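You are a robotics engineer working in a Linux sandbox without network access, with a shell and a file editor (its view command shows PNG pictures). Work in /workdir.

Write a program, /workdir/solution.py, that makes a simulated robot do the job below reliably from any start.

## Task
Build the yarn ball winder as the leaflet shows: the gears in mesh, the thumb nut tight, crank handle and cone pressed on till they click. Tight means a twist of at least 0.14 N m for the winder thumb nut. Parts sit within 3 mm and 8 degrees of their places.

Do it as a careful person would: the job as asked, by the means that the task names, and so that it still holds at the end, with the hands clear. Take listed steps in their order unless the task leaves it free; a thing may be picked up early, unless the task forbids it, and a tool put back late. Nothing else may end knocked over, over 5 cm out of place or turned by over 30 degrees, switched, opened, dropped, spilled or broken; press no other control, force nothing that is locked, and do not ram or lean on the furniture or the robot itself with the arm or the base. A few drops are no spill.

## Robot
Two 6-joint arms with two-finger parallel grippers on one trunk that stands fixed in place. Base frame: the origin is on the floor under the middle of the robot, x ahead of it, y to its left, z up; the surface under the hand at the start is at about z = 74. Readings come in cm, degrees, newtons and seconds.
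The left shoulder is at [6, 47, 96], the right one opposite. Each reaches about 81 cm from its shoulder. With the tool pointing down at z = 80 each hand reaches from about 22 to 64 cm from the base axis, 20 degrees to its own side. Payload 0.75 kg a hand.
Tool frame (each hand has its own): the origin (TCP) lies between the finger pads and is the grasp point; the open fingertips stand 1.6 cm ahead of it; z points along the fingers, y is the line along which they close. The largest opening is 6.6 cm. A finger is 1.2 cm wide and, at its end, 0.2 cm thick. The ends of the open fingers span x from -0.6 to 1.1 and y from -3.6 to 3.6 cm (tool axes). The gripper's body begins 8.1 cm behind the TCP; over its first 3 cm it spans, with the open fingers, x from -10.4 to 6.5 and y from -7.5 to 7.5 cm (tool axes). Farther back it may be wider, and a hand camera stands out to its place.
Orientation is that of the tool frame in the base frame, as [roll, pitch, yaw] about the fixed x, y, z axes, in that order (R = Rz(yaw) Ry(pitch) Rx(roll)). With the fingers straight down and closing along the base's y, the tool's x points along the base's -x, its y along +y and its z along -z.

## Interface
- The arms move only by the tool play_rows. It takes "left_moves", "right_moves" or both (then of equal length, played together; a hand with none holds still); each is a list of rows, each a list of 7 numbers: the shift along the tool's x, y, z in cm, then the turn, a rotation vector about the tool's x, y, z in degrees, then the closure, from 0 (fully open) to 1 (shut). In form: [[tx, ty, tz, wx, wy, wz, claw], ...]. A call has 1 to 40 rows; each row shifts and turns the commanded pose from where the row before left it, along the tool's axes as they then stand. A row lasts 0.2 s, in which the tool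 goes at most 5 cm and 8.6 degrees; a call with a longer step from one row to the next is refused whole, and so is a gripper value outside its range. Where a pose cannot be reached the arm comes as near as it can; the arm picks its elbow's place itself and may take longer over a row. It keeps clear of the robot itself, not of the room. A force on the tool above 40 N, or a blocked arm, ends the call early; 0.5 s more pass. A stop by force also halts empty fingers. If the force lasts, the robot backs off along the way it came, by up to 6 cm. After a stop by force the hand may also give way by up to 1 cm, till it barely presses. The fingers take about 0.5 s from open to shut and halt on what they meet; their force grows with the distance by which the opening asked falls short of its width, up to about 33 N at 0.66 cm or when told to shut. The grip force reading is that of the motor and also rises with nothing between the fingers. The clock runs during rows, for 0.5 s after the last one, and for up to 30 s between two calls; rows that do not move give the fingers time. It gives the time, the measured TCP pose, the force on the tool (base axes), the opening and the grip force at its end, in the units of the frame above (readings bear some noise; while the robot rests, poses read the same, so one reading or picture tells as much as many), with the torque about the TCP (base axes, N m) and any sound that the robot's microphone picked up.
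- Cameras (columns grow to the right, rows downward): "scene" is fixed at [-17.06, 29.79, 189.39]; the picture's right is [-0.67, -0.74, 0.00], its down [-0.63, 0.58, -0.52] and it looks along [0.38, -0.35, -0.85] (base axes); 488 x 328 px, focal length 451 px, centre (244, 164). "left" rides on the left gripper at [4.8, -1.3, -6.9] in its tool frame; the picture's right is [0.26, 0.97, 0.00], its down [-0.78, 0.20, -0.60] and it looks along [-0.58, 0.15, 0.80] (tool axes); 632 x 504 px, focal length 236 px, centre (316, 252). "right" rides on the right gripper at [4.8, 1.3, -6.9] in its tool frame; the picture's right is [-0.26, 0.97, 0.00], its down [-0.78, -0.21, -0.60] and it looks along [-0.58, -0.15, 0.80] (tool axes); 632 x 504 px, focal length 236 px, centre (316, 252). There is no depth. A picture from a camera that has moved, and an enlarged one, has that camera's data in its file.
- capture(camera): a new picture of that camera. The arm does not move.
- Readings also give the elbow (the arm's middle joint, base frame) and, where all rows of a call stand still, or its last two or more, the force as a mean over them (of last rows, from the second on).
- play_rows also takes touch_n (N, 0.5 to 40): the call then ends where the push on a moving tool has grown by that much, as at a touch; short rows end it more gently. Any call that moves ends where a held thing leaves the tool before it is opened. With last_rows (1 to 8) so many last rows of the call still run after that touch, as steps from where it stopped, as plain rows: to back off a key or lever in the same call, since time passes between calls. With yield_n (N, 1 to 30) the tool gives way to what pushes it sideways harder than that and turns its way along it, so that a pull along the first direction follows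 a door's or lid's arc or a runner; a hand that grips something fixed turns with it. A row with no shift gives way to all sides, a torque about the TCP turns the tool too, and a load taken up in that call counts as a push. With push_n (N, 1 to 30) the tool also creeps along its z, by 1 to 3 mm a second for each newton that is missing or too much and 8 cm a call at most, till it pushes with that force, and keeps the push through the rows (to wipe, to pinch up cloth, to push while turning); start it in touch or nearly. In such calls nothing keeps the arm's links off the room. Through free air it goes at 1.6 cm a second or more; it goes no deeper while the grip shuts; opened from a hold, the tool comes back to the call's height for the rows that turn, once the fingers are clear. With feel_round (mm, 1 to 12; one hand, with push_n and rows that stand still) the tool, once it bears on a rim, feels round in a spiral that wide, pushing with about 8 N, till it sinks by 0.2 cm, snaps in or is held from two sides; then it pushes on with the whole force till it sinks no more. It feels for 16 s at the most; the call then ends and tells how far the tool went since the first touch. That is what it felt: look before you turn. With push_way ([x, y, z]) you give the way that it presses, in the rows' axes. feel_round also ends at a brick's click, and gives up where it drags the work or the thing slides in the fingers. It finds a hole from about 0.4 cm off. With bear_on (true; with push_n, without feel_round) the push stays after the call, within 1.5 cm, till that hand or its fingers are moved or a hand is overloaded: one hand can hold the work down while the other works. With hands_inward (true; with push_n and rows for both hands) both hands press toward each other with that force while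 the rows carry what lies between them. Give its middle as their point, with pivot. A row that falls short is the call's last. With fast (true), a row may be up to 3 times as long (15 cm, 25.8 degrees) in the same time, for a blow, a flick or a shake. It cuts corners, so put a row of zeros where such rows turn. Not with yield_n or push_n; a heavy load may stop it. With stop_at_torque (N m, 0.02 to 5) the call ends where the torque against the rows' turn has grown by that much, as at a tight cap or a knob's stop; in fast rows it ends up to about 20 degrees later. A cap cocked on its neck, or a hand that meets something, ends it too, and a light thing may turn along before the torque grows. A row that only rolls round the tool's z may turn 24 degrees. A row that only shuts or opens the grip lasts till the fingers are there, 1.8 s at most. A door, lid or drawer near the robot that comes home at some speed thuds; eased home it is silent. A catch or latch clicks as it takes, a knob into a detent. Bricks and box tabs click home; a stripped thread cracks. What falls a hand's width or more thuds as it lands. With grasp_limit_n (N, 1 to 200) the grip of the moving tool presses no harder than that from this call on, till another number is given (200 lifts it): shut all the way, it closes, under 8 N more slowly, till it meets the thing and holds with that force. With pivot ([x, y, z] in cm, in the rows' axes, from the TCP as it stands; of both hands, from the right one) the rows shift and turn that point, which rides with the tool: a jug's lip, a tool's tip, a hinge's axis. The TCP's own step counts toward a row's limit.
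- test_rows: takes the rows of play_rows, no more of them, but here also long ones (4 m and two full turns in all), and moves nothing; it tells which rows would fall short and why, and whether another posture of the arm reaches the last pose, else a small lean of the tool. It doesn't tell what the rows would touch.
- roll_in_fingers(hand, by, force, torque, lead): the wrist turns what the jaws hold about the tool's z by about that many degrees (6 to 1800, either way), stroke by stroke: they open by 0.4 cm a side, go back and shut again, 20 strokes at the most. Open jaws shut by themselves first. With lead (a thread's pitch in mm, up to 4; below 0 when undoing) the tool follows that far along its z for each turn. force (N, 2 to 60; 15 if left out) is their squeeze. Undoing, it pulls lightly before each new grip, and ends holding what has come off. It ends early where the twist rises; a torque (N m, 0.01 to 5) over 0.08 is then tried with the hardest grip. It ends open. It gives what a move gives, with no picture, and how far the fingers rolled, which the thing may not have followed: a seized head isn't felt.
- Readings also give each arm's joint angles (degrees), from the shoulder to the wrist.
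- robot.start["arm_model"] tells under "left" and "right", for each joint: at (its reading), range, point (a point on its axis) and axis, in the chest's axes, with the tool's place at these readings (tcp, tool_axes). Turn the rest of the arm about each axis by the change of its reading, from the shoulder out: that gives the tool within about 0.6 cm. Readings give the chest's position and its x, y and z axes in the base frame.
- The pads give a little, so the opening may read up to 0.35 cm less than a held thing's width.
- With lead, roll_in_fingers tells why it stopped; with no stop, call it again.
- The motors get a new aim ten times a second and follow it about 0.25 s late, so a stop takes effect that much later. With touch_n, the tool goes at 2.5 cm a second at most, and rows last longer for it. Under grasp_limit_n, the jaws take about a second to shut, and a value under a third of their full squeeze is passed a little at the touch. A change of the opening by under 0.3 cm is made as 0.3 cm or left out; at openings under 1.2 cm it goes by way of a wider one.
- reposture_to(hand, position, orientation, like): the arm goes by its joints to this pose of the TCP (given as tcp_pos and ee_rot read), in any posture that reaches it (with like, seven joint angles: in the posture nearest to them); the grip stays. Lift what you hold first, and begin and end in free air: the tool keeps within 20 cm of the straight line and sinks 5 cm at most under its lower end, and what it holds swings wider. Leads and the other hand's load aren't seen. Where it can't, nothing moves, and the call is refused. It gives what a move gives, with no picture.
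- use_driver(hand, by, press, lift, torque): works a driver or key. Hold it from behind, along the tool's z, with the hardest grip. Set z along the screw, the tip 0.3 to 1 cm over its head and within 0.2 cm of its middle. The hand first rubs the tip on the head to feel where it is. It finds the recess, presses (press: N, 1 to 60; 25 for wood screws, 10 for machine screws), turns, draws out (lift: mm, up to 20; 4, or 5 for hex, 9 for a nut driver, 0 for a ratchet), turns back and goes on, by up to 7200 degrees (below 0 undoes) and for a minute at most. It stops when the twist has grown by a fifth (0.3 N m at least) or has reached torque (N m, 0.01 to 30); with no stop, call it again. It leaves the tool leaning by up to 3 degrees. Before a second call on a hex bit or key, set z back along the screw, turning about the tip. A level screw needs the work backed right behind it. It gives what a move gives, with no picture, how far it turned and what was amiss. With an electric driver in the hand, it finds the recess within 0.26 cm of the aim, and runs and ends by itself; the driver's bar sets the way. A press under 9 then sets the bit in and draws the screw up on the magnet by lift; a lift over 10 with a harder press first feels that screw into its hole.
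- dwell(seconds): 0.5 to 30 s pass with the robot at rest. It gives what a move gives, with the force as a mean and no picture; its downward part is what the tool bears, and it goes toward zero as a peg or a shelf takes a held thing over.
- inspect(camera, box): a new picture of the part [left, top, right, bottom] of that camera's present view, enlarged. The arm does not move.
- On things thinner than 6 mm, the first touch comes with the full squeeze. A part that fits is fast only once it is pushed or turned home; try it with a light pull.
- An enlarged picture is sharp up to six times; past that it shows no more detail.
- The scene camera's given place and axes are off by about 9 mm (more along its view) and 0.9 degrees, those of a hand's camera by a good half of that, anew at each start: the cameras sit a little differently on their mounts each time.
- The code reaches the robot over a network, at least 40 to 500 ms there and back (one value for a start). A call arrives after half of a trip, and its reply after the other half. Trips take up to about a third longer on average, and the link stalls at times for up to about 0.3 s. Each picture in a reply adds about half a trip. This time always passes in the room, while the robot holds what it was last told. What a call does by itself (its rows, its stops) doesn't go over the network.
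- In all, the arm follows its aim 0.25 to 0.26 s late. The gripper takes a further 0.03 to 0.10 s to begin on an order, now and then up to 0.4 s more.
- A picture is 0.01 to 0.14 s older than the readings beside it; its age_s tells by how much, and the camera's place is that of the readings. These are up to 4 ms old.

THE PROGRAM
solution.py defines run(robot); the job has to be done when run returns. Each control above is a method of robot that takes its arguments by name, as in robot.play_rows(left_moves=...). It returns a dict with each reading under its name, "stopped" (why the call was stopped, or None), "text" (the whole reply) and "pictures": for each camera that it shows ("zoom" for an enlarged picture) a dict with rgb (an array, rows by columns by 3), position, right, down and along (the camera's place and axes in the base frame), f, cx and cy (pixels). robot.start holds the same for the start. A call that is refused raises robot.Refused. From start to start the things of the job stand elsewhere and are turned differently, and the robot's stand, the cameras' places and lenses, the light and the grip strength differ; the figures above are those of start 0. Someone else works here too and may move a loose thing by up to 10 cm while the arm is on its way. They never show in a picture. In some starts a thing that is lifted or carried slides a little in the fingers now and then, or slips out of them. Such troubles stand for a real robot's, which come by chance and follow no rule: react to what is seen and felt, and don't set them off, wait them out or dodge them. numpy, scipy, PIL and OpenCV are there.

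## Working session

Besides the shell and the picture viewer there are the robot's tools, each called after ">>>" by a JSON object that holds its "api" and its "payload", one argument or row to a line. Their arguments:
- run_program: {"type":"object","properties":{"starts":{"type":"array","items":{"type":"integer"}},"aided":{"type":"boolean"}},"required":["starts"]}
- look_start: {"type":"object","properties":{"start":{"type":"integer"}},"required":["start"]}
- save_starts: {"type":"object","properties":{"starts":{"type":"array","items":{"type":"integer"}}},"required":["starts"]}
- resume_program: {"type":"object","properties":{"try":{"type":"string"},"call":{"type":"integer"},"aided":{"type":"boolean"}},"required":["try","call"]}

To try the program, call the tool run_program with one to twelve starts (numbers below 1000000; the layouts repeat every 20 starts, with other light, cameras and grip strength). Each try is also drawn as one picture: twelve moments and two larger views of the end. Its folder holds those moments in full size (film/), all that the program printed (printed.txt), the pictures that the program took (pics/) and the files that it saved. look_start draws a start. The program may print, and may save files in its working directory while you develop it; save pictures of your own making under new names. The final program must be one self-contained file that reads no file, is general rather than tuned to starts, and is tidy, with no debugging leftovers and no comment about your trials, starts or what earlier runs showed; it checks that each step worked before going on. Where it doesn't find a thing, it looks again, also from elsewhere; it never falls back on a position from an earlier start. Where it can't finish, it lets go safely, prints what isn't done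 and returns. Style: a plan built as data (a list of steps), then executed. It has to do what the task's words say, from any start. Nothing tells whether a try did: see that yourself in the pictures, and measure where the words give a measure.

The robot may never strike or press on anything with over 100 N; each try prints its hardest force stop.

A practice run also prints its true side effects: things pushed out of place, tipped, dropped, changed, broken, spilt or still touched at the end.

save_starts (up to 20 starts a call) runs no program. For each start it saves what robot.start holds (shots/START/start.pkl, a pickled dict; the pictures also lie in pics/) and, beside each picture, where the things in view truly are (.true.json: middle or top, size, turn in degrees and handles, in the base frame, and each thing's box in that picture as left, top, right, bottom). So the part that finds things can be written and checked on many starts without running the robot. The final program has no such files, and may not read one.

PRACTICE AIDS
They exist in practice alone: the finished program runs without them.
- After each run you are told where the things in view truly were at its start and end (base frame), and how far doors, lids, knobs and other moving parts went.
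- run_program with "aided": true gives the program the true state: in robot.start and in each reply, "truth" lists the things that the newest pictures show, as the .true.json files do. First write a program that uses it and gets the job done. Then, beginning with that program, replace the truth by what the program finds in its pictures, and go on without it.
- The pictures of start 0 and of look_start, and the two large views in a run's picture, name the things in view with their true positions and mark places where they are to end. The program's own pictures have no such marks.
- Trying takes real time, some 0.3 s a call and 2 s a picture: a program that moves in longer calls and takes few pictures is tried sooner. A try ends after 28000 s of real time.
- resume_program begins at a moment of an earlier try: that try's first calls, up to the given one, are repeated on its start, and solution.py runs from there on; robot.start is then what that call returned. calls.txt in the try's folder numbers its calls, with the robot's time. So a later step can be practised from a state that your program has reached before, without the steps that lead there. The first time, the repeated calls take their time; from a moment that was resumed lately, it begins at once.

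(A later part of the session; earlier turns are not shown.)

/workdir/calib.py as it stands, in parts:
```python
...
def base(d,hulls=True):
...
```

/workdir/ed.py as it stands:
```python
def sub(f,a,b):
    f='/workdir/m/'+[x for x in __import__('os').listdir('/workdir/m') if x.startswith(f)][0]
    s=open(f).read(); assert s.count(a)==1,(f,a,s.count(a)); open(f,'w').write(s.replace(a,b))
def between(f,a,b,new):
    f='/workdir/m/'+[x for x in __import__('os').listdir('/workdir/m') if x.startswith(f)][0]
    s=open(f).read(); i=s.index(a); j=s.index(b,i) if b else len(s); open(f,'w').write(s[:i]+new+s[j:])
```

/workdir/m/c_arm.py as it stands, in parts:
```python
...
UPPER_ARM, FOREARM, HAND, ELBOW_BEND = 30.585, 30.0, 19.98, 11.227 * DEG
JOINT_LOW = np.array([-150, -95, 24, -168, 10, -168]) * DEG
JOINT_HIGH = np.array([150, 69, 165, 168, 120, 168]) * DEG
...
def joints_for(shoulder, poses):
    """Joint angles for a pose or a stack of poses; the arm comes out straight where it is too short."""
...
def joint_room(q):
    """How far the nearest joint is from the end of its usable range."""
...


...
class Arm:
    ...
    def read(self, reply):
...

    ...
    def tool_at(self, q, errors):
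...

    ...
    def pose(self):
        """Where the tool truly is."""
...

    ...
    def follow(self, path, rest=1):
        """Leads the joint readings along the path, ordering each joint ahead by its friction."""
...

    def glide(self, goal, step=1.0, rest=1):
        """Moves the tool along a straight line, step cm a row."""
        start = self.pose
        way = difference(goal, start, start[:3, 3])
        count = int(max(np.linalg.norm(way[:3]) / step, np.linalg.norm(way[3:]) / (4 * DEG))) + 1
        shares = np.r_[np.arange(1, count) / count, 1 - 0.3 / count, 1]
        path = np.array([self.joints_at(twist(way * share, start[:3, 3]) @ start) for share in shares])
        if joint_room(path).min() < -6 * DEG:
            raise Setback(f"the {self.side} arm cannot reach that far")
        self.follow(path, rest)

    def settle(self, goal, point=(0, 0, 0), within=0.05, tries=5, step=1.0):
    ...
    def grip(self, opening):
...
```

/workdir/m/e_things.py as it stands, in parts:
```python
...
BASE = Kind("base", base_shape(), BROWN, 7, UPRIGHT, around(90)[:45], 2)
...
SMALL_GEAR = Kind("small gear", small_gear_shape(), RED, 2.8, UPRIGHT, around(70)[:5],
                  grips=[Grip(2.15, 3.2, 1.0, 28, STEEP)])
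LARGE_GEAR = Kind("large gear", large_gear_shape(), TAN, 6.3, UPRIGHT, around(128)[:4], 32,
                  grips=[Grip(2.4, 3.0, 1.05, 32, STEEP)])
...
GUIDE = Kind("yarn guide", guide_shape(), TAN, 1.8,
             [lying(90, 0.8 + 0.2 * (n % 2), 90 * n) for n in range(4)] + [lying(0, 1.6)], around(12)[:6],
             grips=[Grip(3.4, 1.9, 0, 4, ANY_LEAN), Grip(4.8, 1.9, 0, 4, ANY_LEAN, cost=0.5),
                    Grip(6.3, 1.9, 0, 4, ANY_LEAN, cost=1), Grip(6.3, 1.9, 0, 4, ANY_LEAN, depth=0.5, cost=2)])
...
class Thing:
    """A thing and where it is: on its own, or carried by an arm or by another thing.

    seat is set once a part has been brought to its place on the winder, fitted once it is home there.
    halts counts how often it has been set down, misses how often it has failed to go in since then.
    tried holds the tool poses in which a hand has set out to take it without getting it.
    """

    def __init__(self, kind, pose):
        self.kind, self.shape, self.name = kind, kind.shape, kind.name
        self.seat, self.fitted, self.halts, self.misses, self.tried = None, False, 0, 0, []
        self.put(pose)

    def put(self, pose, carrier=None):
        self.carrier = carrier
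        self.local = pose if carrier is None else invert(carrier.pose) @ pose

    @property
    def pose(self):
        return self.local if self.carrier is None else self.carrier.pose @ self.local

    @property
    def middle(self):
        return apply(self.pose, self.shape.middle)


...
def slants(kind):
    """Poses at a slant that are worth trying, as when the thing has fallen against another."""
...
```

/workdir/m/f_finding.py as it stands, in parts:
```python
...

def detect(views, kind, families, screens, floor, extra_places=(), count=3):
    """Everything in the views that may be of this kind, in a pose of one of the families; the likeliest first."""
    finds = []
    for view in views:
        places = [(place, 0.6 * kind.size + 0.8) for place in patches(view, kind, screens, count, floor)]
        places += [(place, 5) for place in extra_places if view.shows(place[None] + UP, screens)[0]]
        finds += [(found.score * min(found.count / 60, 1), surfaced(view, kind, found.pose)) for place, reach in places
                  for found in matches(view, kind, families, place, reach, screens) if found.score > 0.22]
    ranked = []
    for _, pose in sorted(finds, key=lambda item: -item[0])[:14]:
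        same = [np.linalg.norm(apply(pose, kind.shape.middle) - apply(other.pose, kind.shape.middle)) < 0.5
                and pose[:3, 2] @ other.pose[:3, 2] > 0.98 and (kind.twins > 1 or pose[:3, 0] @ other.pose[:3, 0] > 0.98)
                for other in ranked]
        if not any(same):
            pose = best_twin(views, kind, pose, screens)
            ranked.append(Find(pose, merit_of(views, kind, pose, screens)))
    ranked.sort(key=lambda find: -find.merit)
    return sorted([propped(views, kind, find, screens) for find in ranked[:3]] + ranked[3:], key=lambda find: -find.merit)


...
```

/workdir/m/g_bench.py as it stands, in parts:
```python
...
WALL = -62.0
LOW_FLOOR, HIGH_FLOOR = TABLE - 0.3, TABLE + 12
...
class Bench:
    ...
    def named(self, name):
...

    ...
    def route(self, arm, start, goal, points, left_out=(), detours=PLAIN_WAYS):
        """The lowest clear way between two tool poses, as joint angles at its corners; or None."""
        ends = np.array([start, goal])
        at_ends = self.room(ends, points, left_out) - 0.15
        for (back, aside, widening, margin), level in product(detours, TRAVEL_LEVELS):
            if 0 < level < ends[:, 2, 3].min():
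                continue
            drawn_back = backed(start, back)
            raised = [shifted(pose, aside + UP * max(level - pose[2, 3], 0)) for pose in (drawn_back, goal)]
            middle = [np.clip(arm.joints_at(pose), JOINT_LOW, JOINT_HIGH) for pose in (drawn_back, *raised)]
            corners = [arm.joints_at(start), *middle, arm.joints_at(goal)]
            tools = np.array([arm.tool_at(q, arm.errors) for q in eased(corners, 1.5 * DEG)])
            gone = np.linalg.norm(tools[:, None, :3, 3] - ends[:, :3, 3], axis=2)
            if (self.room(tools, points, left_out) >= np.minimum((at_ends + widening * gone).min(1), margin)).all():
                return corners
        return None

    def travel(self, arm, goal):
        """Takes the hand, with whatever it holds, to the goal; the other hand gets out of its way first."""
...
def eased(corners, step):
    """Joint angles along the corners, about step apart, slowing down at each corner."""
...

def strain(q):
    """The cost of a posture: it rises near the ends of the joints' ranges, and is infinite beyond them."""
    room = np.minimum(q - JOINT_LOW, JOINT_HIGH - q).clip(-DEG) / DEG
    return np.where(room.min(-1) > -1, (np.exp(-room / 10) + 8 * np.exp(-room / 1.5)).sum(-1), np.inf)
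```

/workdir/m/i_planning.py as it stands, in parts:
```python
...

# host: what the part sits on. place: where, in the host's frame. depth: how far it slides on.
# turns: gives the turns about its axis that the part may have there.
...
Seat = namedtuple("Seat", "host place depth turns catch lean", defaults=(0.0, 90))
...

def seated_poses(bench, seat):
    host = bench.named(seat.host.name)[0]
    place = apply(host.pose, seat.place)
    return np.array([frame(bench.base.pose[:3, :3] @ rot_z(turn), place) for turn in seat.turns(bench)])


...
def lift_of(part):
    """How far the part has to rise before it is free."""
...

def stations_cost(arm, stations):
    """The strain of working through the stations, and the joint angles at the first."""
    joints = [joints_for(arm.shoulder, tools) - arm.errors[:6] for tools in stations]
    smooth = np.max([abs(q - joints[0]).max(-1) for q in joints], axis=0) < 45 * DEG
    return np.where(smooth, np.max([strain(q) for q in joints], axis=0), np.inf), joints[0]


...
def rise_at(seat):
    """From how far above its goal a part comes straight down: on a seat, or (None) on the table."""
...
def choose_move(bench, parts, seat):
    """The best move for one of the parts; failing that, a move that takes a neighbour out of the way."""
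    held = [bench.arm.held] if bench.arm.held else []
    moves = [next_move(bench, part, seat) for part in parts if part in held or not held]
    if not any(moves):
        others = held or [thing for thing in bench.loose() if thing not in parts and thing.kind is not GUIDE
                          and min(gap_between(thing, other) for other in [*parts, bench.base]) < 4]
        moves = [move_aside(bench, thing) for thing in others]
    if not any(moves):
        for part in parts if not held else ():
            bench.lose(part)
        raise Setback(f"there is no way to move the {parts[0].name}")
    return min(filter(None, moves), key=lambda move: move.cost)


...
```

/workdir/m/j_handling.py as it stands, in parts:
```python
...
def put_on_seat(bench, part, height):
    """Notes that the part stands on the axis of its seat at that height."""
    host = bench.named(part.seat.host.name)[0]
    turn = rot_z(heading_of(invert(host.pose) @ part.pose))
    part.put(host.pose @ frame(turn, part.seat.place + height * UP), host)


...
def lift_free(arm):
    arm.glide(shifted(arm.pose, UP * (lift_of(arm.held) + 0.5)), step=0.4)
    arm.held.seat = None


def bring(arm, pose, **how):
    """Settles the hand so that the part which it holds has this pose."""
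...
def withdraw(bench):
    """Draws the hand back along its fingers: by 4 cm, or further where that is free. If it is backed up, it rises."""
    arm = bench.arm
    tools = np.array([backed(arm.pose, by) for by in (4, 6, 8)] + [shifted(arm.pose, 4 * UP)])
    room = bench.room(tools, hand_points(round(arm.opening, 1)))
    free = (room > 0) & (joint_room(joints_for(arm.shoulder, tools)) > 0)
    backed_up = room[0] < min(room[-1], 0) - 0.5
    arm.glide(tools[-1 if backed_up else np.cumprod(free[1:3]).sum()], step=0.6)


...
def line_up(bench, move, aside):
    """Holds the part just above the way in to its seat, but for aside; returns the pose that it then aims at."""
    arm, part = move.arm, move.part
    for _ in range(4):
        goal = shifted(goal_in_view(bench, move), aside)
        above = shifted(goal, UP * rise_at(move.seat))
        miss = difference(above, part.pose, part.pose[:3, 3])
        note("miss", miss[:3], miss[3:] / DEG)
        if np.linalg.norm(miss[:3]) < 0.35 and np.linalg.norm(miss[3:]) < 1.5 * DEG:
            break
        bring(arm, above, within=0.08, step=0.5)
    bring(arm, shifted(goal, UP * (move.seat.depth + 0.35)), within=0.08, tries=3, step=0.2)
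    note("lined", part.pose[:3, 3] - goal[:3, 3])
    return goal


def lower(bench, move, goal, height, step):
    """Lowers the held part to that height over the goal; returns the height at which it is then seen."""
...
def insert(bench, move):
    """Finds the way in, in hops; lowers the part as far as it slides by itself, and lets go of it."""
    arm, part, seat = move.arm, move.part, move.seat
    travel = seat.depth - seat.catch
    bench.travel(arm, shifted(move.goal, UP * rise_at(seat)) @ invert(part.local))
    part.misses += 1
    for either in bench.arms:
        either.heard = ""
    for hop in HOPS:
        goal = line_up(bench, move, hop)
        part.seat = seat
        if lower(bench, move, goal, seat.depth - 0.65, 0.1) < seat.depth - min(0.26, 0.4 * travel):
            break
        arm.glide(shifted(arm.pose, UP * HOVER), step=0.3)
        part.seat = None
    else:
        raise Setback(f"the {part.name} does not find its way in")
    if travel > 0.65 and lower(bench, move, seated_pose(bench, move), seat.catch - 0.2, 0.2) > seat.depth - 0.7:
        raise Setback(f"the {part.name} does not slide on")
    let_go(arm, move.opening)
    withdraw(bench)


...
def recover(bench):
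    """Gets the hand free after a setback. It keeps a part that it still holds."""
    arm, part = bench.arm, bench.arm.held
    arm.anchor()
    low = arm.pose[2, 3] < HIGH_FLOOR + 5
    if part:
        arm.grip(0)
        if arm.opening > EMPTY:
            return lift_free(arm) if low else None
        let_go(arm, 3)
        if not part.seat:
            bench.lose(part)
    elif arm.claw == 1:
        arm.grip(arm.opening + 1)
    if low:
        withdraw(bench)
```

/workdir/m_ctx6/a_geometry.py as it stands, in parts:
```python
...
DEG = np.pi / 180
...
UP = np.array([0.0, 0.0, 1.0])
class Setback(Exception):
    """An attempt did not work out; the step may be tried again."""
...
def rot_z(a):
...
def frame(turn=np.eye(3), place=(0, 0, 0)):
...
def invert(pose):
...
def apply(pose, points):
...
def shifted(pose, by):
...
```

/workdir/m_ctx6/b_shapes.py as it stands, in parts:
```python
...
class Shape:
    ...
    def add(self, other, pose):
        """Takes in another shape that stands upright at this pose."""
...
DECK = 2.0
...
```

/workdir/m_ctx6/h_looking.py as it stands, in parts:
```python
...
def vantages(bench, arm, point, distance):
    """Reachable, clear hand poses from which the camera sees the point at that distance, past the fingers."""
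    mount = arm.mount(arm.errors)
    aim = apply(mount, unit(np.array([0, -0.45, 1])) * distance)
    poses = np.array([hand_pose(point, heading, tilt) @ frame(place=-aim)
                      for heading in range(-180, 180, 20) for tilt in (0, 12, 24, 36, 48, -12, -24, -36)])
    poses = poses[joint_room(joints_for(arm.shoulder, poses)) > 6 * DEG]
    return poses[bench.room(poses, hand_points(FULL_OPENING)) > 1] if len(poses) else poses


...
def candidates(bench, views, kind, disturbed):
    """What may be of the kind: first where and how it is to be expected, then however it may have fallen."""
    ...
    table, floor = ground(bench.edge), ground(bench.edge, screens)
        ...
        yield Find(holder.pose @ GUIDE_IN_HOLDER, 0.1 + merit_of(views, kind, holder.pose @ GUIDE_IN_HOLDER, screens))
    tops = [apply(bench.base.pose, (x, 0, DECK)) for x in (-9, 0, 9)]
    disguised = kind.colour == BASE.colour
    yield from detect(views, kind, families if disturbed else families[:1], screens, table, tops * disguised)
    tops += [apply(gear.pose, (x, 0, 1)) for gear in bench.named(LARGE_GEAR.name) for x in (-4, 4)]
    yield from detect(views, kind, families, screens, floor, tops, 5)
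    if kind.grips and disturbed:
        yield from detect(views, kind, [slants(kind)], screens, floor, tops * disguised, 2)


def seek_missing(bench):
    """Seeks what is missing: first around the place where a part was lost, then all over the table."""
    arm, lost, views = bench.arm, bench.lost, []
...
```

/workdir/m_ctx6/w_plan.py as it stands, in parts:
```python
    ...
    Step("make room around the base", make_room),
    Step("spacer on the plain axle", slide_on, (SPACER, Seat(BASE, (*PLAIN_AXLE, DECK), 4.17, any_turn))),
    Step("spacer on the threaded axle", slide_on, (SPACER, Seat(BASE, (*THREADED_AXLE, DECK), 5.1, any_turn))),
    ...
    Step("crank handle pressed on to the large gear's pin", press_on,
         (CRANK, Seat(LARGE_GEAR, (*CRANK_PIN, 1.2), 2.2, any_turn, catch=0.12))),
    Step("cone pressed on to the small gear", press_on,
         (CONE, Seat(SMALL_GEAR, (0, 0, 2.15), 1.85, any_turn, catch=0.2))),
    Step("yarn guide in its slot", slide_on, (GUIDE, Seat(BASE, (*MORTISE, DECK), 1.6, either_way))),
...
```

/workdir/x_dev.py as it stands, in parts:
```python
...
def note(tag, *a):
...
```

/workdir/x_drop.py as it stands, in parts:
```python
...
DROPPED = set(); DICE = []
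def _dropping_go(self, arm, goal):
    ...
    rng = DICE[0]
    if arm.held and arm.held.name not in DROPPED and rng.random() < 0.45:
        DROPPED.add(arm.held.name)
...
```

```bash
cd /workdir && cp -r m m_ctx7
python - <<'E'
from ed import *
# A: the wall
sub('g_', '''            tools = np.array([arm.tool_at(q, arm.errors) for q in eased(corners, 1.5 * DEG)])
''', '''            path = np.array(eased(corners, 1.5 * DEG))
            if wall_room(arm, path).min() < min(*wall_room(arm, path[[0, -1]]), 0) - 0.3:
                continue
            tools = np.array([arm.tool_at(q, arm.errors) for q in path])
''')
sub('g_', '''def strain(q):''', '''def wall_room(arm, q):
    """By how much the upper arm keeps further from the wall than it has to."""
    swing = np.sin(q[..., 0]) * np.sin(q[..., 1] + ELBOW_BEND * (q[..., 1] > 0))
    return arm.shoulder[1] + UPPER_ARM * swing - WALL - 6


def strain(q):''')
sub('h_', '''    poses = poses[joint_room(joints_for(arm.shoulder, poses)) > 6 * DEG]
''', '''    joints = joints_for(arm.shoulder, poses)
    poses = poses[(joint_room(joints) > 6 * DEG) & (wall_room(arm, joints) > 1)]
''')
sub('i_', '''    smooth = np.max([abs(q - joints[0]).max(-1) for q in joints], axis=0) < 45 * DEG
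    return np.where(smooth, np.max([strain(q) for q in joints], axis=0), np.inf), joints[0]
''', '''    usable = np.all([(abs(q - joints[0]).max(-1) < 45 * DEG) & (wall_room(arm, q) > 0) for q in joints], axis=0)
    return np.where(usable, np.max([strain(q) for q in joints], axis=0), np.inf), joints[0]
''')
# B: parts that fall on their seat
sub('f_', '''def detect(views, kind, families, screens, floor, extra_places=(), count=3):
    """Everything in the views that may be of this kind, in a pose of one of the families; the likeliest first."""
''', '''def detect(views, kind, families, screens, floor, spots=(), count=3):
    """Everything in the views that may be of this kind, in a pose of one of the families; the likeliest first.

    It is sought at that many patches of its colour in each view, and at the spots (place, reach).
    """
''')
sub('f_', '''[(place, 5) for place in extra_places if view''', '''[(place, reach) for place, reach in spots if view''')
sub('h_', '''    tops = [apply(bench.base.pose, (x, 0, DECK)) for x in (-9, 0, 9)]
''', '''    tops = [(apply(bench.base.pose, (x, 0, DECK)), 5) for x in (-9, 0, 9)]
''')
sub('h_', '''    tops += [apply(gear.pose, (x, 0, 1)) for gear in bench.named(LARGE_GEAR.name) for x in (-4, 4)]
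''', '''    tops += [(apply(gear.pose, (x, 0, 1)), 5) for gear in bench.named(LARGE_GEAR.name) for x in (-4, 4)]
''')
sub('h_', '''    if kind.grips and disturbed:
        yield from detect(views, kind, [slants(kind)], screens, floor, tops * disguised, 2)
''', '''    if kind.grips and disturbed:
        yield from detect(views, kind, [slants(kind)], screens, floor, tops * disguised, 2)
    for seat in {part.seat for part in bench.mirages if part.kind is kind and part.seat}:
        perches = [(seat_place(bench, seat) + height * UP, 1) for height in np.arange(seat.depth, -0.5, -1)]
        yield from detect(views, kind, [families[0] + slants(kind)], screens, floor, perches, 0)
''')
sub('i_', '''def seated_poses(bench, seat):
    host = bench.named(seat.host.name)[0]
    place = apply(host.pose, seat.place)
    return np.array([frame(bench.base.pose[:3, :3] @ rot_z(turn), place) for turn in seat.turns(bench)])
''', '''def seat_place(bench, seat):
    return apply(bench.named(seat.host)[0].pose, seat.place)


def seated_poses(bench, seat):
    place = seat_place(bench, seat)
    return np.array([frame(bench.base.pose[:3, :3] @ rot_z(turn), place) for turn in seat.turns(bench)])
''')
sub('i_', '# host: what the part sits on.', '# host: the name of what the part sits on.')
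sub('j_', 'bench.named(part.seat.host.name)[0]', 'bench.named(part.seat.host)[0]')
import re
s=open('m/w_plan.py').read()
s=s.replace('Seat(BASE,','Seat("base",').replace('Seat(LARGE_GEAR,','Seat("large gear",').replace('Seat(SMALL_GEAR,','Seat("small gear",')
open('m/w_plan.py','w').write(s)
sub('j_', '''    bench.travel(arm, shifted(move.goal, UP * rise_at(seat)) @ invert(part.local))
    part.misses += 1
''', '''    part.seat = seat
    bench.travel(arm, shifted(move.goal, UP * rise_at(seat)) @ invert(part.local))
    part.misses += 1
''')
sub('j_', '''        part.seat = seat
        if lower(''', '''        if lower(''')
sub('j_', '''step=0.3)
        part.seat = None
''', '''step=0.3)
''')
sub('j_', '''    low = arm.pose[2, 3] < HIGH_FLOOR + 5
    if part:
''', '''    low = arm.pose[2, 3] < HIGH_FLOOR + 5
    if part:
        if part.seat and np.linalg.norm((part.middle - seat_place(bench, part.seat))[:2]) > 3:
            part.seat = None
''')
sub('j_', '''            return lift_free(arm) if low else None
''', '''            return lift_free(arm) if low or part.seat else None
''')
sub('e_', '''seat is set once a part has been brought to its place on the winder''', '''seat is set while a part is brought to its place on the winder''')
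# C
sub('i_', '''thing not in parts and thing.kind is not GUIDE
                          and min(''', '''thing not in parts and thing.kind is not GUIDE
                          and thing.halts < 3 and min(''')
# D
sub('c_', '''    def glide(self, goal, step=1.0, rest=1):
        """Moves the tool along a straight line, step cm a row."""
''', '''    def glide(self, goal, step=1.0, must=False):
        """Moves the tool along a straight line, step cm a row. If it must, it goes as near as it can."""
''')
sub('c_', '''        if joint_room(path).min() < -6 * DEG:
            raise Setback(f"the {self.side} arm cannot reach that far")
        self.follow(path, rest)
''', '''        if joint_room(path).min() < -6 * DEG and not must:
            raise Setback(f"the {self.side} arm cannot reach that far")
        self.follow(np.clip(path, JOINT_LOW - 7 * DEG, JOINT_HIGH + 7 * DEG))
''')
sub('j_', '(lift_of(arm.held) + 0.5)), step=0.4)', '(lift_of(arm.held) + 0.5)), step=0.4, must=True)')
sub('j_', 'np.cumprod(free[1:3]).sum()], step=0.6)', 'np.cumprod(free[1:3]).sum()], step=0.6, must=True)')
sub('j_', '''            break
        bring(arm, above, within=0.08, step=0.5)
    bring(arm, shifted(goal, UP * (move.seat.depth + 0.35)), within=0.08, tries=3, step=0.2)
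''', '''            break
        if np.linalg.norm(miss[3:]) > 15 * DEG:
            part.misses -= 1
            raise Setback(f"the {part.name} has swung in the fingers")
        bring(arm, above, within=0.08, step=0.5)
    bring(arm, shifted(goal, UP * (move.seat.depth + 0.35)), within=0.08, tries=3, step=0.2)
    if np.linalg.norm((part.pose - goal)[:2, 3]) > 1:
        raise Setback(f"the {part.name} does not come over its place")
''')
E
grep -n "glide(" m/*.py | grep -v "def " | cut -c1-150; grep -n "\.host" m/*.py x_*.py t21.py t33.py
```

```text
m/c_arm.py:170:            self.glide(goal, step)
m/j_handling.py:172:    arm.glide(shifted(arm.pose, UP * (lift_of(arm.held) + 0.5)), step=0.4, must=True)
m/j_handling.py:195:    arm.glide(tools[-1 if backed_up else np.cumprod(free[1:3]).sum()], step=0.6, must=True)
m/j_handling.py:205:    arm.glide(shifted(move.goal, -0.3 * UP) @ invert(part.local), step=0.25)
m/j_handling.py:249:    arm.glide(shifted(goal, UP * height) @ invert(part.local), step)
m/j_handling.py:268:        arm.glide(shifted(arm.pose, UP * HOVER), step=0.3)
m/k_fastening.py:53:            arm.glide(shifted(arm.pose, -0.15 * UP))
m/k_fastening.py:96:    arm.glide(shifted(hand, top_of(part) - 0.2 * UP), step=0.2)
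m/k_fastening.py:104:    arm.glide(shifted(hand, top_of(part) + 5 * UP), step=0.6)
m/l_steps.py:49:            arm.glide(shifted(arm.pose, drop * UP), step=0.3)
m/i_planning.py:42:    return apply(bench.named(seat.host)[0].pose, seat.place)
m/j_handling.py:109:    host = bench.named(part.seat.host)[0]
x_run2.py:18:    let_go(bench, move, bench.named(seat.host.name)[0])
x_run2.py:22:    part.put(part.pose, bench.named(seat.host.name)[0])
```

```bash
cd /workdir && python - <<'E'
from ed import *
sub('j_', '''            part.misses -= 1
''', '')
E
cat > x_drop2.py <<'E'

_line_up = line_up
def line_up(bench, move, aside):
    goal = _line_up(bench, move, aside)
    arm, rng = move.arm, DICE[0]
    if (arm.held.name, 2) not in DROPPED and rng.random() < 0.5:
        DROPPED.add((arm.held.name, 2))
        off = rng.choice([0, 0.2, 0.4]) * rot_z(rng.uniform(0, 6.3))[0] + 0.4 * UP
        arm.glide(shifted(arm.pose, off))
        arm.grip(arm.opening + 0.8); arm.grip(0)
        note("DROP2", arm.held, off); raise Setback("dropped2 " + arm.held.name[:6])
    return goal
E
sed -i 's/rng.random() < 0.45/rng.random() < 0.15/' x_drop.py
./build.sh x_dev.py x_drop.py x_drop2.py x_main.py && cat t21.py | head -50; cat t33.py
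```

```text
# offline planning test
args=__import__('sys').argv[1:]; __name__='x'; exec(open('/workdir/dv3.py').read())
W=pickle.load(open('worlds.pkl','rb'))
def world(s,seed=0):
    b=bench_at(W[s]); cr=b.named(CRANK.name)[0]
    for t in(cr,b.named('cone')[0]):
        t.put(settled(t.kind,t.pose))
    return b
def tell(m):
    p=m.part; sk=abs((p.pose@m.grasp)[:3,1]@p.pose[:3,2])>.2
    return f"{m.arm.side[0].upper()}{'~'*int(sk)+'='*(m.width>4.5)}{lean_of(p.pose@m.grasp):.0f}/{lean_of(m.goal@m.grasp):.0f}"+(f"({m.cost:.1f})" if m.seat else '^' if tilt_of(m.goal)<1 else '_')
def think(b):
    out=[]
    for k in range(4):
        m=clearing_move(b,SEATS)
        if not m: break
        out.append('['+m.part.name[:6]+tell(m)+']'); m.part.put(m.goal)
    for kind,seat in SEATS:
        o=kind.name[:3]+':'
        for k in range(4):
            parts=[p for p in b.loose() if p.kind is kind]
            try: m=choose_move(b,parts,seat)
            except Setback: o+='FAIL'; p=parts[0]; p.put(seated_poses(b,seat)[0]); p.fitted=True; break
            o+=('' if m.part in parts else '{'+m.part.name[:3]+'}')+tell(m); m.part.put(m.goal)
            if m.seat: m.part.fitted=True; break
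        else: o+='LOOP'; p=parts[0]; p.put(seated_poses(b,seat)[0]); p.fitted=True
        out.append(o)
    return ' '.join(out)
if args:
  for s in eval(args[0]):
    t0=time.time(); print(s,think(world(s)),f'{time.time()-t0:.0f}s',flush=True)
from dv3 import *
import dv3,re
VERBOSE[0]=False
def lost_state(run,i):
    L=load(run); b=bench_at(L['views'][i]['state']); BENCH[:]=[b]; b.robot.calls=0; return L,b
if __name__=='__main__':
  for f in sorted(glob.glob('runs/02[46]*/notes.txt')):
    run=f.split('/')[1]; L=None
    for line in open(f):
        m=re.match(r'c\d+ v(\d+) loose thumb nut s([\d.]+)',line)
        if not m: continue
        L=L or load(run); i=int(m[1]); b,v=view_at(L,i); BENCH[:]=[b]; b.robot.calls=0
        part=b.named('thumb nut')[0]; sc=[]
        for flip in (0,1):
            poses=[p@twist(np.r_[0,0,0,np.pi*flip,0,0],part.shape.middle) for p in spun(NUT,part.pose)]
            st=search(v,part.shape,poses,1.0,b.others(part))[:3]
            sc.append(best_fit([v],NUT,st,rest_weight(NUT,part.pose,.4),b.others(part)).score if st else 0)
        print(run,i,m[2],np.round(sc,2),end=' | ')
    print()
```

>>> {"api": "run_program", "payload": {
  "starts": [61,62,64,65,66,67,68]
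}}

```text
start 61: the program ran to its end; ended at 1679 s after 672 calls; force stops 0; side effects: none; picture: runs/032_start61/film.png
truly, at the start (base frame, cm): brass spacer middle [42.6, 9.2, 74.5], turned -38.0 degrees; brass spacer middle [59.5, -14.1, 74.5], turned -99.0 degrees; large gear middle [55.5, -37.5, 75.7], turned -177.0 degrees; small gear middle [59.4, -2.2, 76.0], turned -80.0 degrees; yarn guide middle [54.7, 15.2, 80.0], turned -105.0 degrees; winder thumb nut middle [37.1, 3.8, 74.6], turned 152.0 degrees; crank handle middle [31.7, 10.3, 74.9], turned 133.0 degrees; winding cone middle [60.8, -20.8, 76.6], turned 33.0 degrees; parts holder middle [54.0, 12.3, 75.6], turned -105.0 degrees; safety pin box middle [52.5, 29.0, 74.8], turned -97.0 degrees; teal mailer right inner wall middle [42.8, 37.7, 74.1], turned to 0.0 degrees (shut 90.0, open 0.0); teal mailer right wall top middle [42.8, 41.4, 74.1], turned to 0.0 degrees (shut 90.0, open 0.0)
truly, at the end (base frame, cm): brass spacer middle [48.2, -9.5, 76.5], turned -54.0 degrees; large gear middle [48.2, -18.7, 78.7], turned 157.0 degrees; small gear middle [48.2, -9.5, 79.0], turned -127.0 degrees; yarn guide middle [48.2, -1.3, 80.2], turned -90.0 degrees; winder thumb nut middle [48.2, -18.7, 80.6], turned 124.0 degrees; crank handle middle [44.2, -17.0, 80.7], turned 53.0 degrees; winding cone middle [48.2, -9.5, 83.8], turned 2.0 degrees; teal mailer right front ear middle [33.1, 46.1, 74.1], turned to -0.0 degrees (shut 90.0, open 0.0); teal mailer right inner wall middle [42.8, 37.7, 74.1], turned to 0.0 degrees (shut 90.0, open 0.0); teal mailer right wall top middle [42.8, 41.4, 74.1], turned to 0.0 degrees (shut 90.0, open 0.0); teal mailer right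 outer wall middle [42.8, 45.2, 74.1], turned to 0.0 degrees (shut 90.0, open 0.0); safety pin box middle [52.5, 29.0, 74.8], turned -97.0 degrees; teal mailer front wall middle [33.0, 59.0, 74.1], turned to 0.0 degrees (shut 90.0, open 0.0); teal mailer right back ear middle [52.5, 46.1, 74.1], turned to 0.0 degrees (shut 90.0, open 0.0); teal mailer middle [42.8, 59.0, 74.1], turned -90.0 degrees
truly, parts that move: teal mailer right inner wall turns from 90 (shut) to 0 (open) degrees: 0 at the start, 0 to 0 on the way, 0 at the end; teal mailer right wall top turns from 90 (shut) to 0 (open) degrees: 0 at the start, 0 to 0 on the way, 0 at the end; teal mailer right front ear turns from 90 (shut) to 0 (open) degrees: -0 at the start, -0 to -0 on the way, -0 at the end; teal mailer right outer wall turns from 90 (shut) to 0 (open) degrees: 0 at the start, 0 to 0 on the way, 0 at the end; teal mailer front wall turns from 90 (shut) to 0 (open) degrees: 0 at the start, 0 to 0 on the way, 0 at the end; teal mailer right back ear turns from 90 (shut) to 0 (open) degrees: 0 at the start, 0 to 0 on the way, 0 at the end; teal mailer right lid wing turns from 90 (shut) to 0 (open) degrees: 0 at the start, 0 to 0 on the way, 0 at the end
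['dropped spacer', 'dropped2 spacer', 'dropped2 large ', 'the large gear is not on the winder', 'the thumb nut is not where it was', 'dropped2 crank ', 'dropped2 cone', 'dropped2 yarn g', 'the yarn guide is not on the winder', ''] LEFT 0 calls 672 views 207 cpu 369 MB 454

start 62: the program ran to its end; ended at 1412 s after 555 calls; force stops 0; side effects: none; picture: runs/032_start62/film.png
truly, at the start (base frame, cm): brass spacer middle [46.3, -21.6, 74.5], turned 99.0 degrees; brass spacer middle [27.9, -49.5, 74.5], turned -143.0 degrees; large gear middle [56.0, -39.2, 75.7], turned 60.0 degrees; small gear middle [29.9, 15.0, 76.0], turned 74.0 degrees; yarn guide middle [44.8, 7.9, 80.0], turned -89.0 degrees; winder thumb nut middle [28.1, -30.6, 74.6], turned -113.0 degrees; crank handle middle [19.4, -2.6, 74.9], turned -119.0 degrees; winding cone middle [39.6, -46.0, 76.6], turned 99.0 degrees; parts holder middle [44.9, 4.9, 75.6], turned -89.0 degrees; safety pin box middle [42.5, 24.0, 74.8], turned -97.0 degrees; leaflet middle [64.8, -4.6, 87.3], turned -76.0 degrees; teal mailer right inner wall middle [32.8, 32.7, 74.1], turned to 0.0 degrees (shut 90.0, open 0.0); teal mailer right wall top middle [32.8, 36.4, 74.1], turned to 0.0 degrees (shut 90.0, open 0.0); teal mailer right outer wall middle [32.8, 40.2, 74.1], turned to 0.0 degrees (shut 90.0, open 0.0); teal mailer right back ear middle [42.5, 41.1, 74.1], turned to 0.0 degrees (shut 90.0, open 0.0)
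truly, at the end (base frame, cm): brass spacer middle [38.2, -14.5, 76.5], turned 112.0 degrees; large gear middle [38.2, -23.7, 78.7], turned 18.0 degrees; small gear middle [38.2, -14.5, 79.0], turned -15.0 degrees; yarn guide middle [38.2, -6.3, 80.2], turned 90.0 degrees; winder thumb nut middle [38.2, -23.7, 80.6], turned -115.0 degrees; crank handle middle [42.4, -22.3, 80.7], turned -82.0 degrees; winding cone middle [38.2, -14.5, 83.8], turned 131.0 degrees; teal mailer right inner wall middle [32.8, 32.7, 74.1], turned to 0.0 degrees (shut 90.0, open 0.0); teal mailer right wall top middle [32.8, 36.4, 74.1], turned to 0.0 degrees (shut 90.0, open 0.0); teal mailer right front ear middle [23.1, 41.1, 74.1], turned to -0.0 degrees (shut 90.0, open 0.0); teal mailer right outer wall middle [32.8, 40.2, 74.1], turned to 0.0 degrees (shut 90.0, open 0.0); safety pin box middle [42.5, 24.0, 74.8], turned -97.0 degrees; teal mailer right back ear middle [42.5, 41.1, 74.1], turned to 0.0 degrees (shut 90.0, open 0.0); teal mailer front wall middle [23.0, 54.0, 74.1], turned to 0.0 degrees (shut 90.0, open 0.0); teal mailer middle [32.8, 54.0, 74.1], turned -90.0 degrees; teal mailer back wall middle [42.7, 54.0, 74.1], turned to -0.0 degrees (shut 90.0, open 0.0)
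truly, parts that move: teal mailer right inner wall turns from 90 (shut) to 0 (open) degrees: 0 at the start, 0 to 0 on the way, 0 at the end; teal mailer right wall top turns from 90 (shut) to 0 (open) degrees: 0 at the start, 0 to 0 on the way, 0 at the end; teal mailer right outer wall turns from 90 (shut) to 0 (open) degrees: 0 at the start, 0 to 0 on the way, 0 at the end; teal mailer right back ear turns from 90 (shut) to 0 (open) degrees: 0 at the start, 0 to 0 on the way, 0 at the end; teal mailer right front ear turns from 90 (shut) to 0 (open) degrees: -0 at the start, -0 to -0 on the way, -0 at the end; teal mailer front wall turns from 90 (shut) to 0 (open) degrees: 0 at the start, 0 to 0 on the way, 0 at the end; teal mailer right lid wing turns from 90 (shut) to 0 (open) degrees: 0 at the start, 0 to 0 on the way, 0 at the end; teal mailer back wall turns from 90 (shut) to 0 (open) degrees: -0 at the start, -0 to -0 on the way, -0 at the end
['dropped2 small ', 'dropped2 thumb ', 'dropped2 yarn g', 'the yarn guide has swung in the fingers', 'the yarn guide is not where it was', ''] LEFT 0 calls 555 views 192 cpu 420 MB 461

start 64: the program ran to its end; ended at 1339 s after 495 calls; force stops 0; side effects: none; picture: runs/032_start64/film.png
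truly, at the start (base frame, cm): brass spacer middle [59.8, -3.2, 74.5], turned -4.0 degrees; brass spacer middle [34.2, -18.0, 74.5], turned 124.0 degrees; large gear middle [45.4, -41.0, 75.7], turned -172.0 degrees; small gear middle [31.2, -28.8, 76.0], turned -103.0 degrees; yarn guide middle [44.3, 11.2, 80.0], turned -112.0 degrees; winder thumb nut middle [58.7, -11.7, 74.6], turned -90.0 degrees; crank handle middle [30.9, -9.6, 74.9], turned -135.0 degrees; winding cone middle [58.1, -21.2, 76.6], turned 43.0 degrees; parts holder middle [43.2, 8.4, 75.6], turned -112.0 degrees; safety pin box middle [52.5, 24.0, 74.8], turned -97.0 degrees; teal mailer right inner wall middle [42.8, 32.7, 74.1], turned to 0.0 degrees (shut 90.0, open 0.0)
truly, at the end (base frame, cm): brass spacer middle [54.0, -17.3, 75.1], turned -103.0 degrees; brass spacer middle [48.2, -14.5, 76.5], turned 112.0 degrees; large gear middle [40.9, -44.2, 75.7], turned -180.0 degrees; small gear middle [31.2, -28.8, 76.0], turned -103.0 degrees; yarn guide middle [44.3, 11.2, 80.0], turned -112.0 degrees; winder thumb nut middle [36.0, -18.7, 74.6], turned -13.0 degrees; crank handle middle [30.9, -9.6, 74.9], turned -135.0 degrees; winding cone middle [58.1, -51.4, 76.6], turned 5.0 degrees; teal mailer right front ear middle [33.1, 41.1, 74.1], turned to -0.0 degrees (shut 90.0, open 0.0); teal mailer right inner wall middle [42.8, 32.7, 74.1], turned to 0.0 degrees (shut 90.0, open 0.0); teal mailer right wall top middle [42.8, 36.4, 74.1], turned to 0.0 degrees (shut 90.0, open 0.0); teal mailer right outer wall middle [42.8, 40.2, 74.1], turned to 0.0 degrees (shut 90.0, open 0.0); teal mailer front wall middle [33.0, 54.0, 74.1], turned to 0.0 degrees (shut 90.0, open 0.0);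 teal mailer middle [42.8, 54.0, 74.1], turned -90.0 degrees; safety pin box middle [52.5, 24.0, 74.8], turned -97.0 degrees; teal mailer right back ear middle [52.5, 41.1, 74.1], turned to 0.0 degrees (shut 90.0, open 0.0)
truly, parts that move: teal mailer right inner wall turns from 90 (shut) to 0 (open) degrees: 0 at the start, 0 to 0 on the way, 0 at the end; teal mailer right front ear turns from 90 (shut) to 0 (open) degrees: -0 at the start, -0 to -0 on the way, -0 at the end; teal mailer right wall top turns from 90 (shut) to 0 (open) degrees: 0 at the start, 0 to 0 on the way, 0 at the end; teal mailer right outer wall turns from 90 (shut) to 0 (open) degrees: 0 at the start, 0 to 0 on the way, 0 at the end; teal mailer front wall turns from 90 (shut) to 0 (open) degrees: 0 at the start, 0 to 0 on the way, 0 at the end; teal mailer right back ear turns from 90 (shut) to 0 (open) degrees: 0 at the start, 0 to 0 on the way, 0 at the end; teal mailer right lid wing turns from 90 (shut) to 0 (open) degrees: 0 at the start, 0 to 0 on the way, 0 at the end
['dropped spacer', 'the spacer is not on the winder', 'dropped2 spacer', 'the spacer is not on the winder', 'the spacer lies otherwise than it did', 'there is no way to move the spacer', 'the spacer lies otherwise than it did', 'there is no way to move the spacer', 'the spacer lies otherwise than it did', 'there is no way to move the spacer', 'the spacer lies otherwise than it did', 'there is no way to move the spacer', 'the spacer lies otherwise than it did', 'there is no way to move the spacer'] LEFT 7 calls 495 views 157 cpu 648 MB 528

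start 65: the program ran to its end; ended at 1539 s after 625 calls; force stops 0; side effects: none; picture: runs/032_start65/film.png
truly, at the start (base frame, cm): brass spacer middle [60.8, 8.7, 74.5], turned -8.0 degrees; brass spacer middle [44.7, -12.3, 74.5], turned 142.0 degrees; large gear middle [55.4, -37.4, 75.7], turned -36.0 degrees; small gear middle [68.0, -9.3, 76.0], turned 18.0 degrees; yarn guide middle [48.8, 13.2, 80.0], turned -80.0 degrees; winder thumb nut middle [40.3, 0.3, 74.6], turned 43.0 degrees; crank handle middle [44.3, -16.5, 74.9], turned 150.0 degrees; winding cone middle [37.9, -29.6, 76.6], turned -128.0 degrees; parts holder middle [49.3, 10.3, 75.6], turned -80.0 degrees; safety pin box middle [57.5, 29.0, 74.8], turned -97.0 degrees; teal mailer right inner wall middle [47.8, 37.7, 74.1], turned to 0.0 degrees (shut 90.0, open 0.0)
truly, at the end (base frame, cm): brass spacer middle [53.2, -18.7, 76.5], turned -30.0 degrees; brass spacer middle [53.2, -9.5, 76.5], turned 100.0 degrees; large gear middle [53.2, -18.7, 78.7], turned 6.0 degrees; small gear middle [53.2, -9.5, 79.0], turned -66.0 degrees; yarn guide middle [53.2, -1.3, 80.2], turned -91.0 degrees; winder thumb nut middle [53.2, -18.7, 80.6], turned 153.0 degrees; crank handle middle [57.5, -18.2, 80.7], turned 132.0 degrees; winding cone middle [53.2, -9.5, 83.8], turned 39.0 degrees; teal mailer right front ear middle [38.1, 46.1, 74.1], turned to -0.0 degrees (shut 90.0, open 0.0); teal mailer right inner wall middle [47.8, 37.7, 74.1], turned to 0.0 degrees (shut 90.0, open 0.0); teal mailer right wall top middle [47.8, 41.4, 74.1], turned to 0.0 degrees (shut 90.0, open 0.0); teal mailer right outer wall middle [47.8, 45.2, 74.1], turned to 0.0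 degrees (shut 90.0, open 0.0); teal mailer front wall middle [38.0, 59.0, 74.1], turned to 0.0 degrees (shut 90.0, open 0.0); safety pin box middle [57.5, 29.0, 74.8], turned -97.0 degrees; parts holder middle [49.1, 10.4, 75.6], turned -79.0 degrees
truly, parts that move: teal mailer right inner wall turns from 90 (shut) to 0 (open) degrees: 0 at the start, 0 to 0 on the way, 0 at the end; teal mailer right front ear turns from 90 (shut) to 0 (open) degrees: -0 at the start, -0 to -0 on the way, -0 at the end; teal mailer right wall top turns from 90 (shut) to 0 (open) degrees: 0 at the start, 0 to 0 on the way, 0 at the end; teal mailer right outer wall turns from 90 (shut) to 0 (open) degrees: 0 at the start, 0 to 0 on the way, 0 at the end; teal mailer front wall turns from 90 (shut) to 0 (open) degrees: 0 at the start, 0 to 0 on the way, 0 at the end; teal mailer right back ear turns from 90 (shut) to 0 (open) degrees: 0 at the start, 0 to 0 on the way, 0 at the end; teal mailer right lid wing turns from 90 (shut) to 0 (open) degrees: 0 at the start, 0 to 0 on the way, 0 at the end
['dropped2 spacer', 'the spacer is not on the winder', 'dropped2 large ', 'dropped2 thumb ', 'dropped crank ', 'dropped2 crank ', ''] LEFT 0 calls 625 views 203 cpu 300 MB 455

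start 66: the program ran to its end; ended at 4314 s after 1851 calls; force stops 0; side effects: none; picture: runs/032_start66/film.png
truly, at the start (base frame, cm): brass spacer middle [31.0, -32.4, 74.5], turned -143.0 degrees; brass spacer middle [39.3, 19.5, 74.5], turned 138.0 degrees; large gear middle [52.8, -33.2, 75.7], turned -21.0 degrees; small gear middle [35.5, 6.0, 76.0], turned 47.0 degrees; yarn guide middle [50.5, 12.3, 80.0], turned -87.0 degrees; winder thumb nut middle [51.7, -3.5, 74.6], turned 12.0 degrees; crank handle middle [34.7, -11.6, 74.9], turned -153.0 degrees; winding cone middle [32.7, -42.6, 76.6], turned -56.0 degrees; parts holder middle [50.6, 9.3, 75.6], turned -87.0 degrees; safety pin box middle [47.5, 29.0, 74.8], turned -97.0 degrees; teal mailer right inner wall middle [37.8, 37.7, 74.1], turned to 0.0 degrees (shut 90.0, open 0.0)
truly, at the end (base frame, cm): brass spacer middle [43.2, -9.5, 76.5], turned -83.0 degrees; large gear middle [43.2, -18.7, 78.7], turned -63.0 degrees; small gear middle [43.2, -9.5, 79.0], turned 93.0 degrees; yarn guide middle [43.2, -1.3, 80.2], turned -91.0 degrees; winder thumb nut middle [43.2, -18.7, 80.6], turned 76.0 degrees; crank handle middle [45.2, -22.6, 80.7], turned 116.0 degrees; winding cone middle [43.2, -9.5, 83.8], turned -149.0 degrees; teal mailer right inner wall middle [37.8, 37.7, 74.1], turned to 0.0 degrees (shut 90.0, open 0.0); teal mailer right front ear middle [28.1, 46.1, 74.1], turned to -0.0 degrees (shut 90.0, open 0.0); teal mailer right wall top middle [37.8, 41.4, 74.1], turned to 0.0 degrees (shut 90.0, open 0.0); teal mailer right outer wall middle [37.8, 45.2, 74.1], turned to 0.0 degrees (shut 90.0, open 0.0); safety pin box middle [47.5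, 29.0, 74.8], turned -97.0 degrees; teal mailer right back ear middle [47.5, 46.1, 74.1], turned to 0.0 degrees (shut 90.0, open 0.0); teal mailer front wall middle [28.0, 59.0, 74.1], turned to 0.0 degrees (shut 90.0, open 0.0); teal mailer middle [37.8, 59.0, 74.1], turned -90.0 degrees
truly, parts that move: teal mailer right inner wall turns from 90 (shut) to 0 (open) degrees: 0 at the start, 0 to 0 on the way, 0 at the end; teal mailer right front ear turns from 90 (shut) to 0 (open) degrees: -0 at the start, -0 to -0 on the way, -0 at the end; teal mailer right wall top turns from 90 (shut) to 0 (open) degrees: 0 at the start, 0 to 0 on the way, 0 at the end; teal mailer right outer wall turns from 90 (shut) to 0 (open) degrees: 0 at the start, 0 to 0 on the way, 0 at the end; teal mailer right back ear turns from 90 (shut) to 0 (open) degrees: 0 at the start, 0 to 0 on the way, 0 at the end; teal mailer front wall turns from 90 (shut) to 0 (open) degrees: 0 at the start, 0 to 0 on the way, 0 at the end; teal mailer right lid wing turns from 90 (shut) to 0 (open) degrees: 0 at the start, 0 to 0 on the way, 0 at the end
['dropped2 spacer', 'the spacer is not on the winder', 'dropped spacer', 'the spacer is not on the winder', 'the spacer is not where it was', 'the crank handle is not where it was', 'there is no way to move the spacer', 'the spacer is not where it was', 'there is no way to move the spacer', 'dropped2 large ', 'dropped small ', 'dropped thumb ', 'the thumb nut does not come tight', 'the thumb nut does not come tight'] LEFT 0 calls 1851 views 443 cpu 759 MB 535

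start 67: the program ran to its end; ended at 1761 s after 862 calls; force stops 0; side effects: none; picture: runs/032_start67/film.png
truly, at the start (base frame, cm): brass spacer middle [31.4, -1.6, 74.5], turned 156.0 degrees; brass spacer middle [42.2, 3.4, 74.5], turned -109.0 degrees; large gear middle [62.7, -33.3, 75.7], turned -92.0 degrees; small gear middle [41.7, 11.6, 76.0], turned 119.0 degrees; yarn guide middle [58.7, 15.3, 80.0], turned -79.0 degrees; winder thumb nut middle [47.9, -37.3, 74.6], turned 25.0 degrees; crank handle middle [58.5, -0.9, 74.9], turned -168.0 degrees; winding cone middle [45.2, -30.0, 76.6], turned -130.0 degrees; parts holder middle [59.3, 12.3, 75.6], turned -79.0 degrees; safety pin box middle [52.5, 29.0, 74.8], turned -97.0 degrees; teal mailer right inner wall middle [42.8, 37.7, 74.1], turned to 0.0 degrees (shut 90.0, open 0.0); teal mailer right wall top middle [42.8, 41.4, 74.1], turned to 0.0 degrees (shut 90.0, open 0.0)
truly, at the end (base frame, cm): brass spacer middle [48.2, -9.5, 76.5], turned 140.0 degrees; brass spacer middle [48.2, -18.7, 76.5], turned -148.0 degrees; large gear middle [48.2, -18.7, 78.7], turned -139.0 degrees; small gear middle [48.2, -9.5, 79.0], turned 62.0 degrees; yarn guide middle [48.2, -1.3, 80.2], turned -90.0 degrees; winder thumb nut middle [48.2, -18.7, 80.6], turned 49.0 degrees; crank handle middle [44.9, -21.6, 80.7], turned -172.0 degrees; winding cone middle [48.2, -9.5, 83.8], turned 129.0 degrees; teal mailer right front ear middle [33.1, 46.1, 74.1], turned to -0.0 degrees (shut 90.0, open 0.0); teal mailer right inner wall middle [42.8, 37.7, 74.1], turned to 0.0 degrees (shut 90.0, open 0.0); teal mailer right wall top middle [42.8, 41.4, 74.1], turned to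 0.0 degrees (shut 90.0, open 0.0); teal mailer right outer wall middle [42.8, 45.2, 74.1], turned to 0.0 degrees (shut 90.0, open 0.0); safety pin box middle [52.5, 29.0, 74.8], turned -97.0 degrees; teal mailer front wall middle [33.0, 59.0, 74.1], turned to 0.0 degrees (shut 90.0, open 0.0); teal mailer right back ear middle [52.5, 46.1, 74.1], turned to 0.0 degrees (shut 90.0, open 0.0); teal mailer middle [42.8, 59.0, 74.1], turned -90.0 degrees
truly, parts that move: teal mailer right inner wall turns from 90 (shut) to 0 (open) degrees: 0 at the start, 0 to 0 on the way, 0 at the end; teal mailer right wall top turns from 90 (shut) to 0 (open) degrees: 0 at the start, 0 to 0 on the way, 0 at the end; teal mailer right front ear turns from 90 (shut) to 0 (open) degrees: -0 at the start, -0 to -0 on the way, -0 at the end; teal mailer right outer wall turns from 90 (shut) to 0 (open) degrees: 0 at the start, 0 to 0 on the way, 0 at the end; teal mailer front wall turns from 90 (shut) to 0 (open) degrees: 0 at the start, 0 to 0 on the way, 0 at the end; teal mailer right back ear turns from 90 (shut) to 0 (open) degrees: 0 at the start, 0 to 0 on the way, 0 at the end; teal mailer right lid wing turns from 90 (shut) to 0 (open) degrees: 0 at the start, 0 to 0 on the way, 0 at the end
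['dropped2 spacer', 'the spacer is not where it was', 'dropped2 large ', 'the large gear is not on the winder', 'dropped2 thumb ', 'dropped crank ', 'dropped2 crank ', 'dropped cone', 'dropped2 cone', 'the cone is not on the winder', 'there is no way to move the cone', 'the cone does not get to its place', ''] LEFT 0 calls 862 views 275 cpu 709 MB 456

start 68: the program ran to its end; ended at 1109 s after 554 calls; force stops 0; side effects: none; picture: runs/032_start68/film.png
truly, at the start (base frame, cm): brass spacer middle [28.2, -26.9, 74.5], turned 57.0 degrees; brass spacer middle [27.6, 6.3, 74.5], turned -172.0 degrees; large gear middle [54.9, -32.5, 75.7], turned -5.0 degrees; small gear middle [39.3, 2.5, 76.0], turned 67.0 degrees; yarn guide middle [54.0, 1.8, 80.0], turned -77.0 degrees; winder thumb nut middle [34.2, -23.7, 74.6], turned 176.0 degrees; crank handle middle [54.2, 18.0, 74.9], turned -5.0 degrees; winding cone middle [30.5, -48.0, 76.6], turned -105.0 degrees; parts holder middle [54.7, -1.2, 75.6], turned -77.0 degrees; safety pin box middle [47.5, 24.0, 74.8], turned -97.0 degrees; teal mailer right inner wall middle [37.8, 32.7, 74.1], turned to 0.0 degrees (shut 90.0, open 0.0); teal mailer right wall top middle [37.8, 36.4, 74.1], turned to 0.0 degrees (shut 90.0, open 0.0); leaflet middle [74.6, -12.4, 87.3], turned -91.0 degrees
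truly, at the end (base frame, cm): brass spacer middle [43.2, -23.7, 76.5], turned -41.0 degrees; large gear middle [43.2, -23.7, 78.7], turned 1.0 degrees; small gear middle [43.2, -14.5, 79.0], turned 76.0 degrees; yarn guide middle [43.2, -6.3, 80.2], turned -90.0 degrees; winder thumb nut middle [43.2, -23.7, 80.6], turned 158.0 degrees; crank handle middle [47.6, -23.7, 80.7], turned 33.0 degrees; winding cone middle [43.2, -14.5, 83.8], turned -158.0 degrees; teal mailer right front ear middle [28.1, 41.1, 74.1], turned to -0.0 degrees (shut 90.0, open 0.0); teal mailer right inner wall middle [37.8, 32.7, 74.1], turned to 0.0 degrees (shut 90.0, open 0.0); teal mailer right wall top middle [37.8, 36.4, 74.1], turned to 0.0 degrees (shut 90.0, open 0.0); teal mailer right outer wall middle [37.8, 40.2, 74.1], turned to 0.0 degrees (shut 90.0, open 0.0); teal mailer front wall middle [28.0, 54.0, 74.1], turned to 0.0 degrees (shut 90.0, open 0.0); safety pin box middle [47.5, 24.0, 74.8], turned -97.0 degrees; teal mailer right back ear middle [47.5, 41.1, 74.1], turned to 0.0 degrees (shut 90.0, open 0.0); teal mailer middle [37.8, 54.0, 74.1], turned -90.0 degrees; teal mailer back wall middle [47.7, 54.0, 74.1], turned to -0.0 degrees (shut 90.0, open 0.0)
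truly, parts that move: teal mailer right inner wall turns from 90 (shut) to 0 (open) degrees: 0 at the start, 0 to 0 on the way, 0 at the end; teal mailer right wall top turns from 90 (shut) to 0 (open) degrees: 0 at the start, 0 to 0 on the way, 0 at the end; teal mailer right outer wall turns from 90 (shut) to 0 (open) degrees: 0 at the start, 0 to 0 on the way, 0 at the end; teal mailer right front ear turns from 90 (shut) to 0 (open) degrees: -0 at the start, -0 to -0 on the way, -0 at the end; teal mailer front wall turns from 90 (shut) to 0 (open) degrees: 0 at the start, 0 to 0 on the way, 0 at the end; teal mailer right back ear turns from 90 (shut) to 0 (open) degrees: 0 at the start, 0 to 0 on the way, 0 at the end; teal mailer right lid wing turns from 90 (shut) to 0 (open) degrees: 0 at the start, 0 to 0 on the way, 0 at the end; teal mailer back wall turns from 90 (shut) to 0 (open) degrees: -0 at the start, -0 to -0 on the way, -0 at the end
['the spacer is not where it was', 'dropped2 spacer', 'the spacer is not on the winder', 'dropped small ', 'dropped2 small ', 'dropped crank ', 'dropped2 crank ', ''] LEFT 0 calls 554 views 179 cpu 252 MB 458
```

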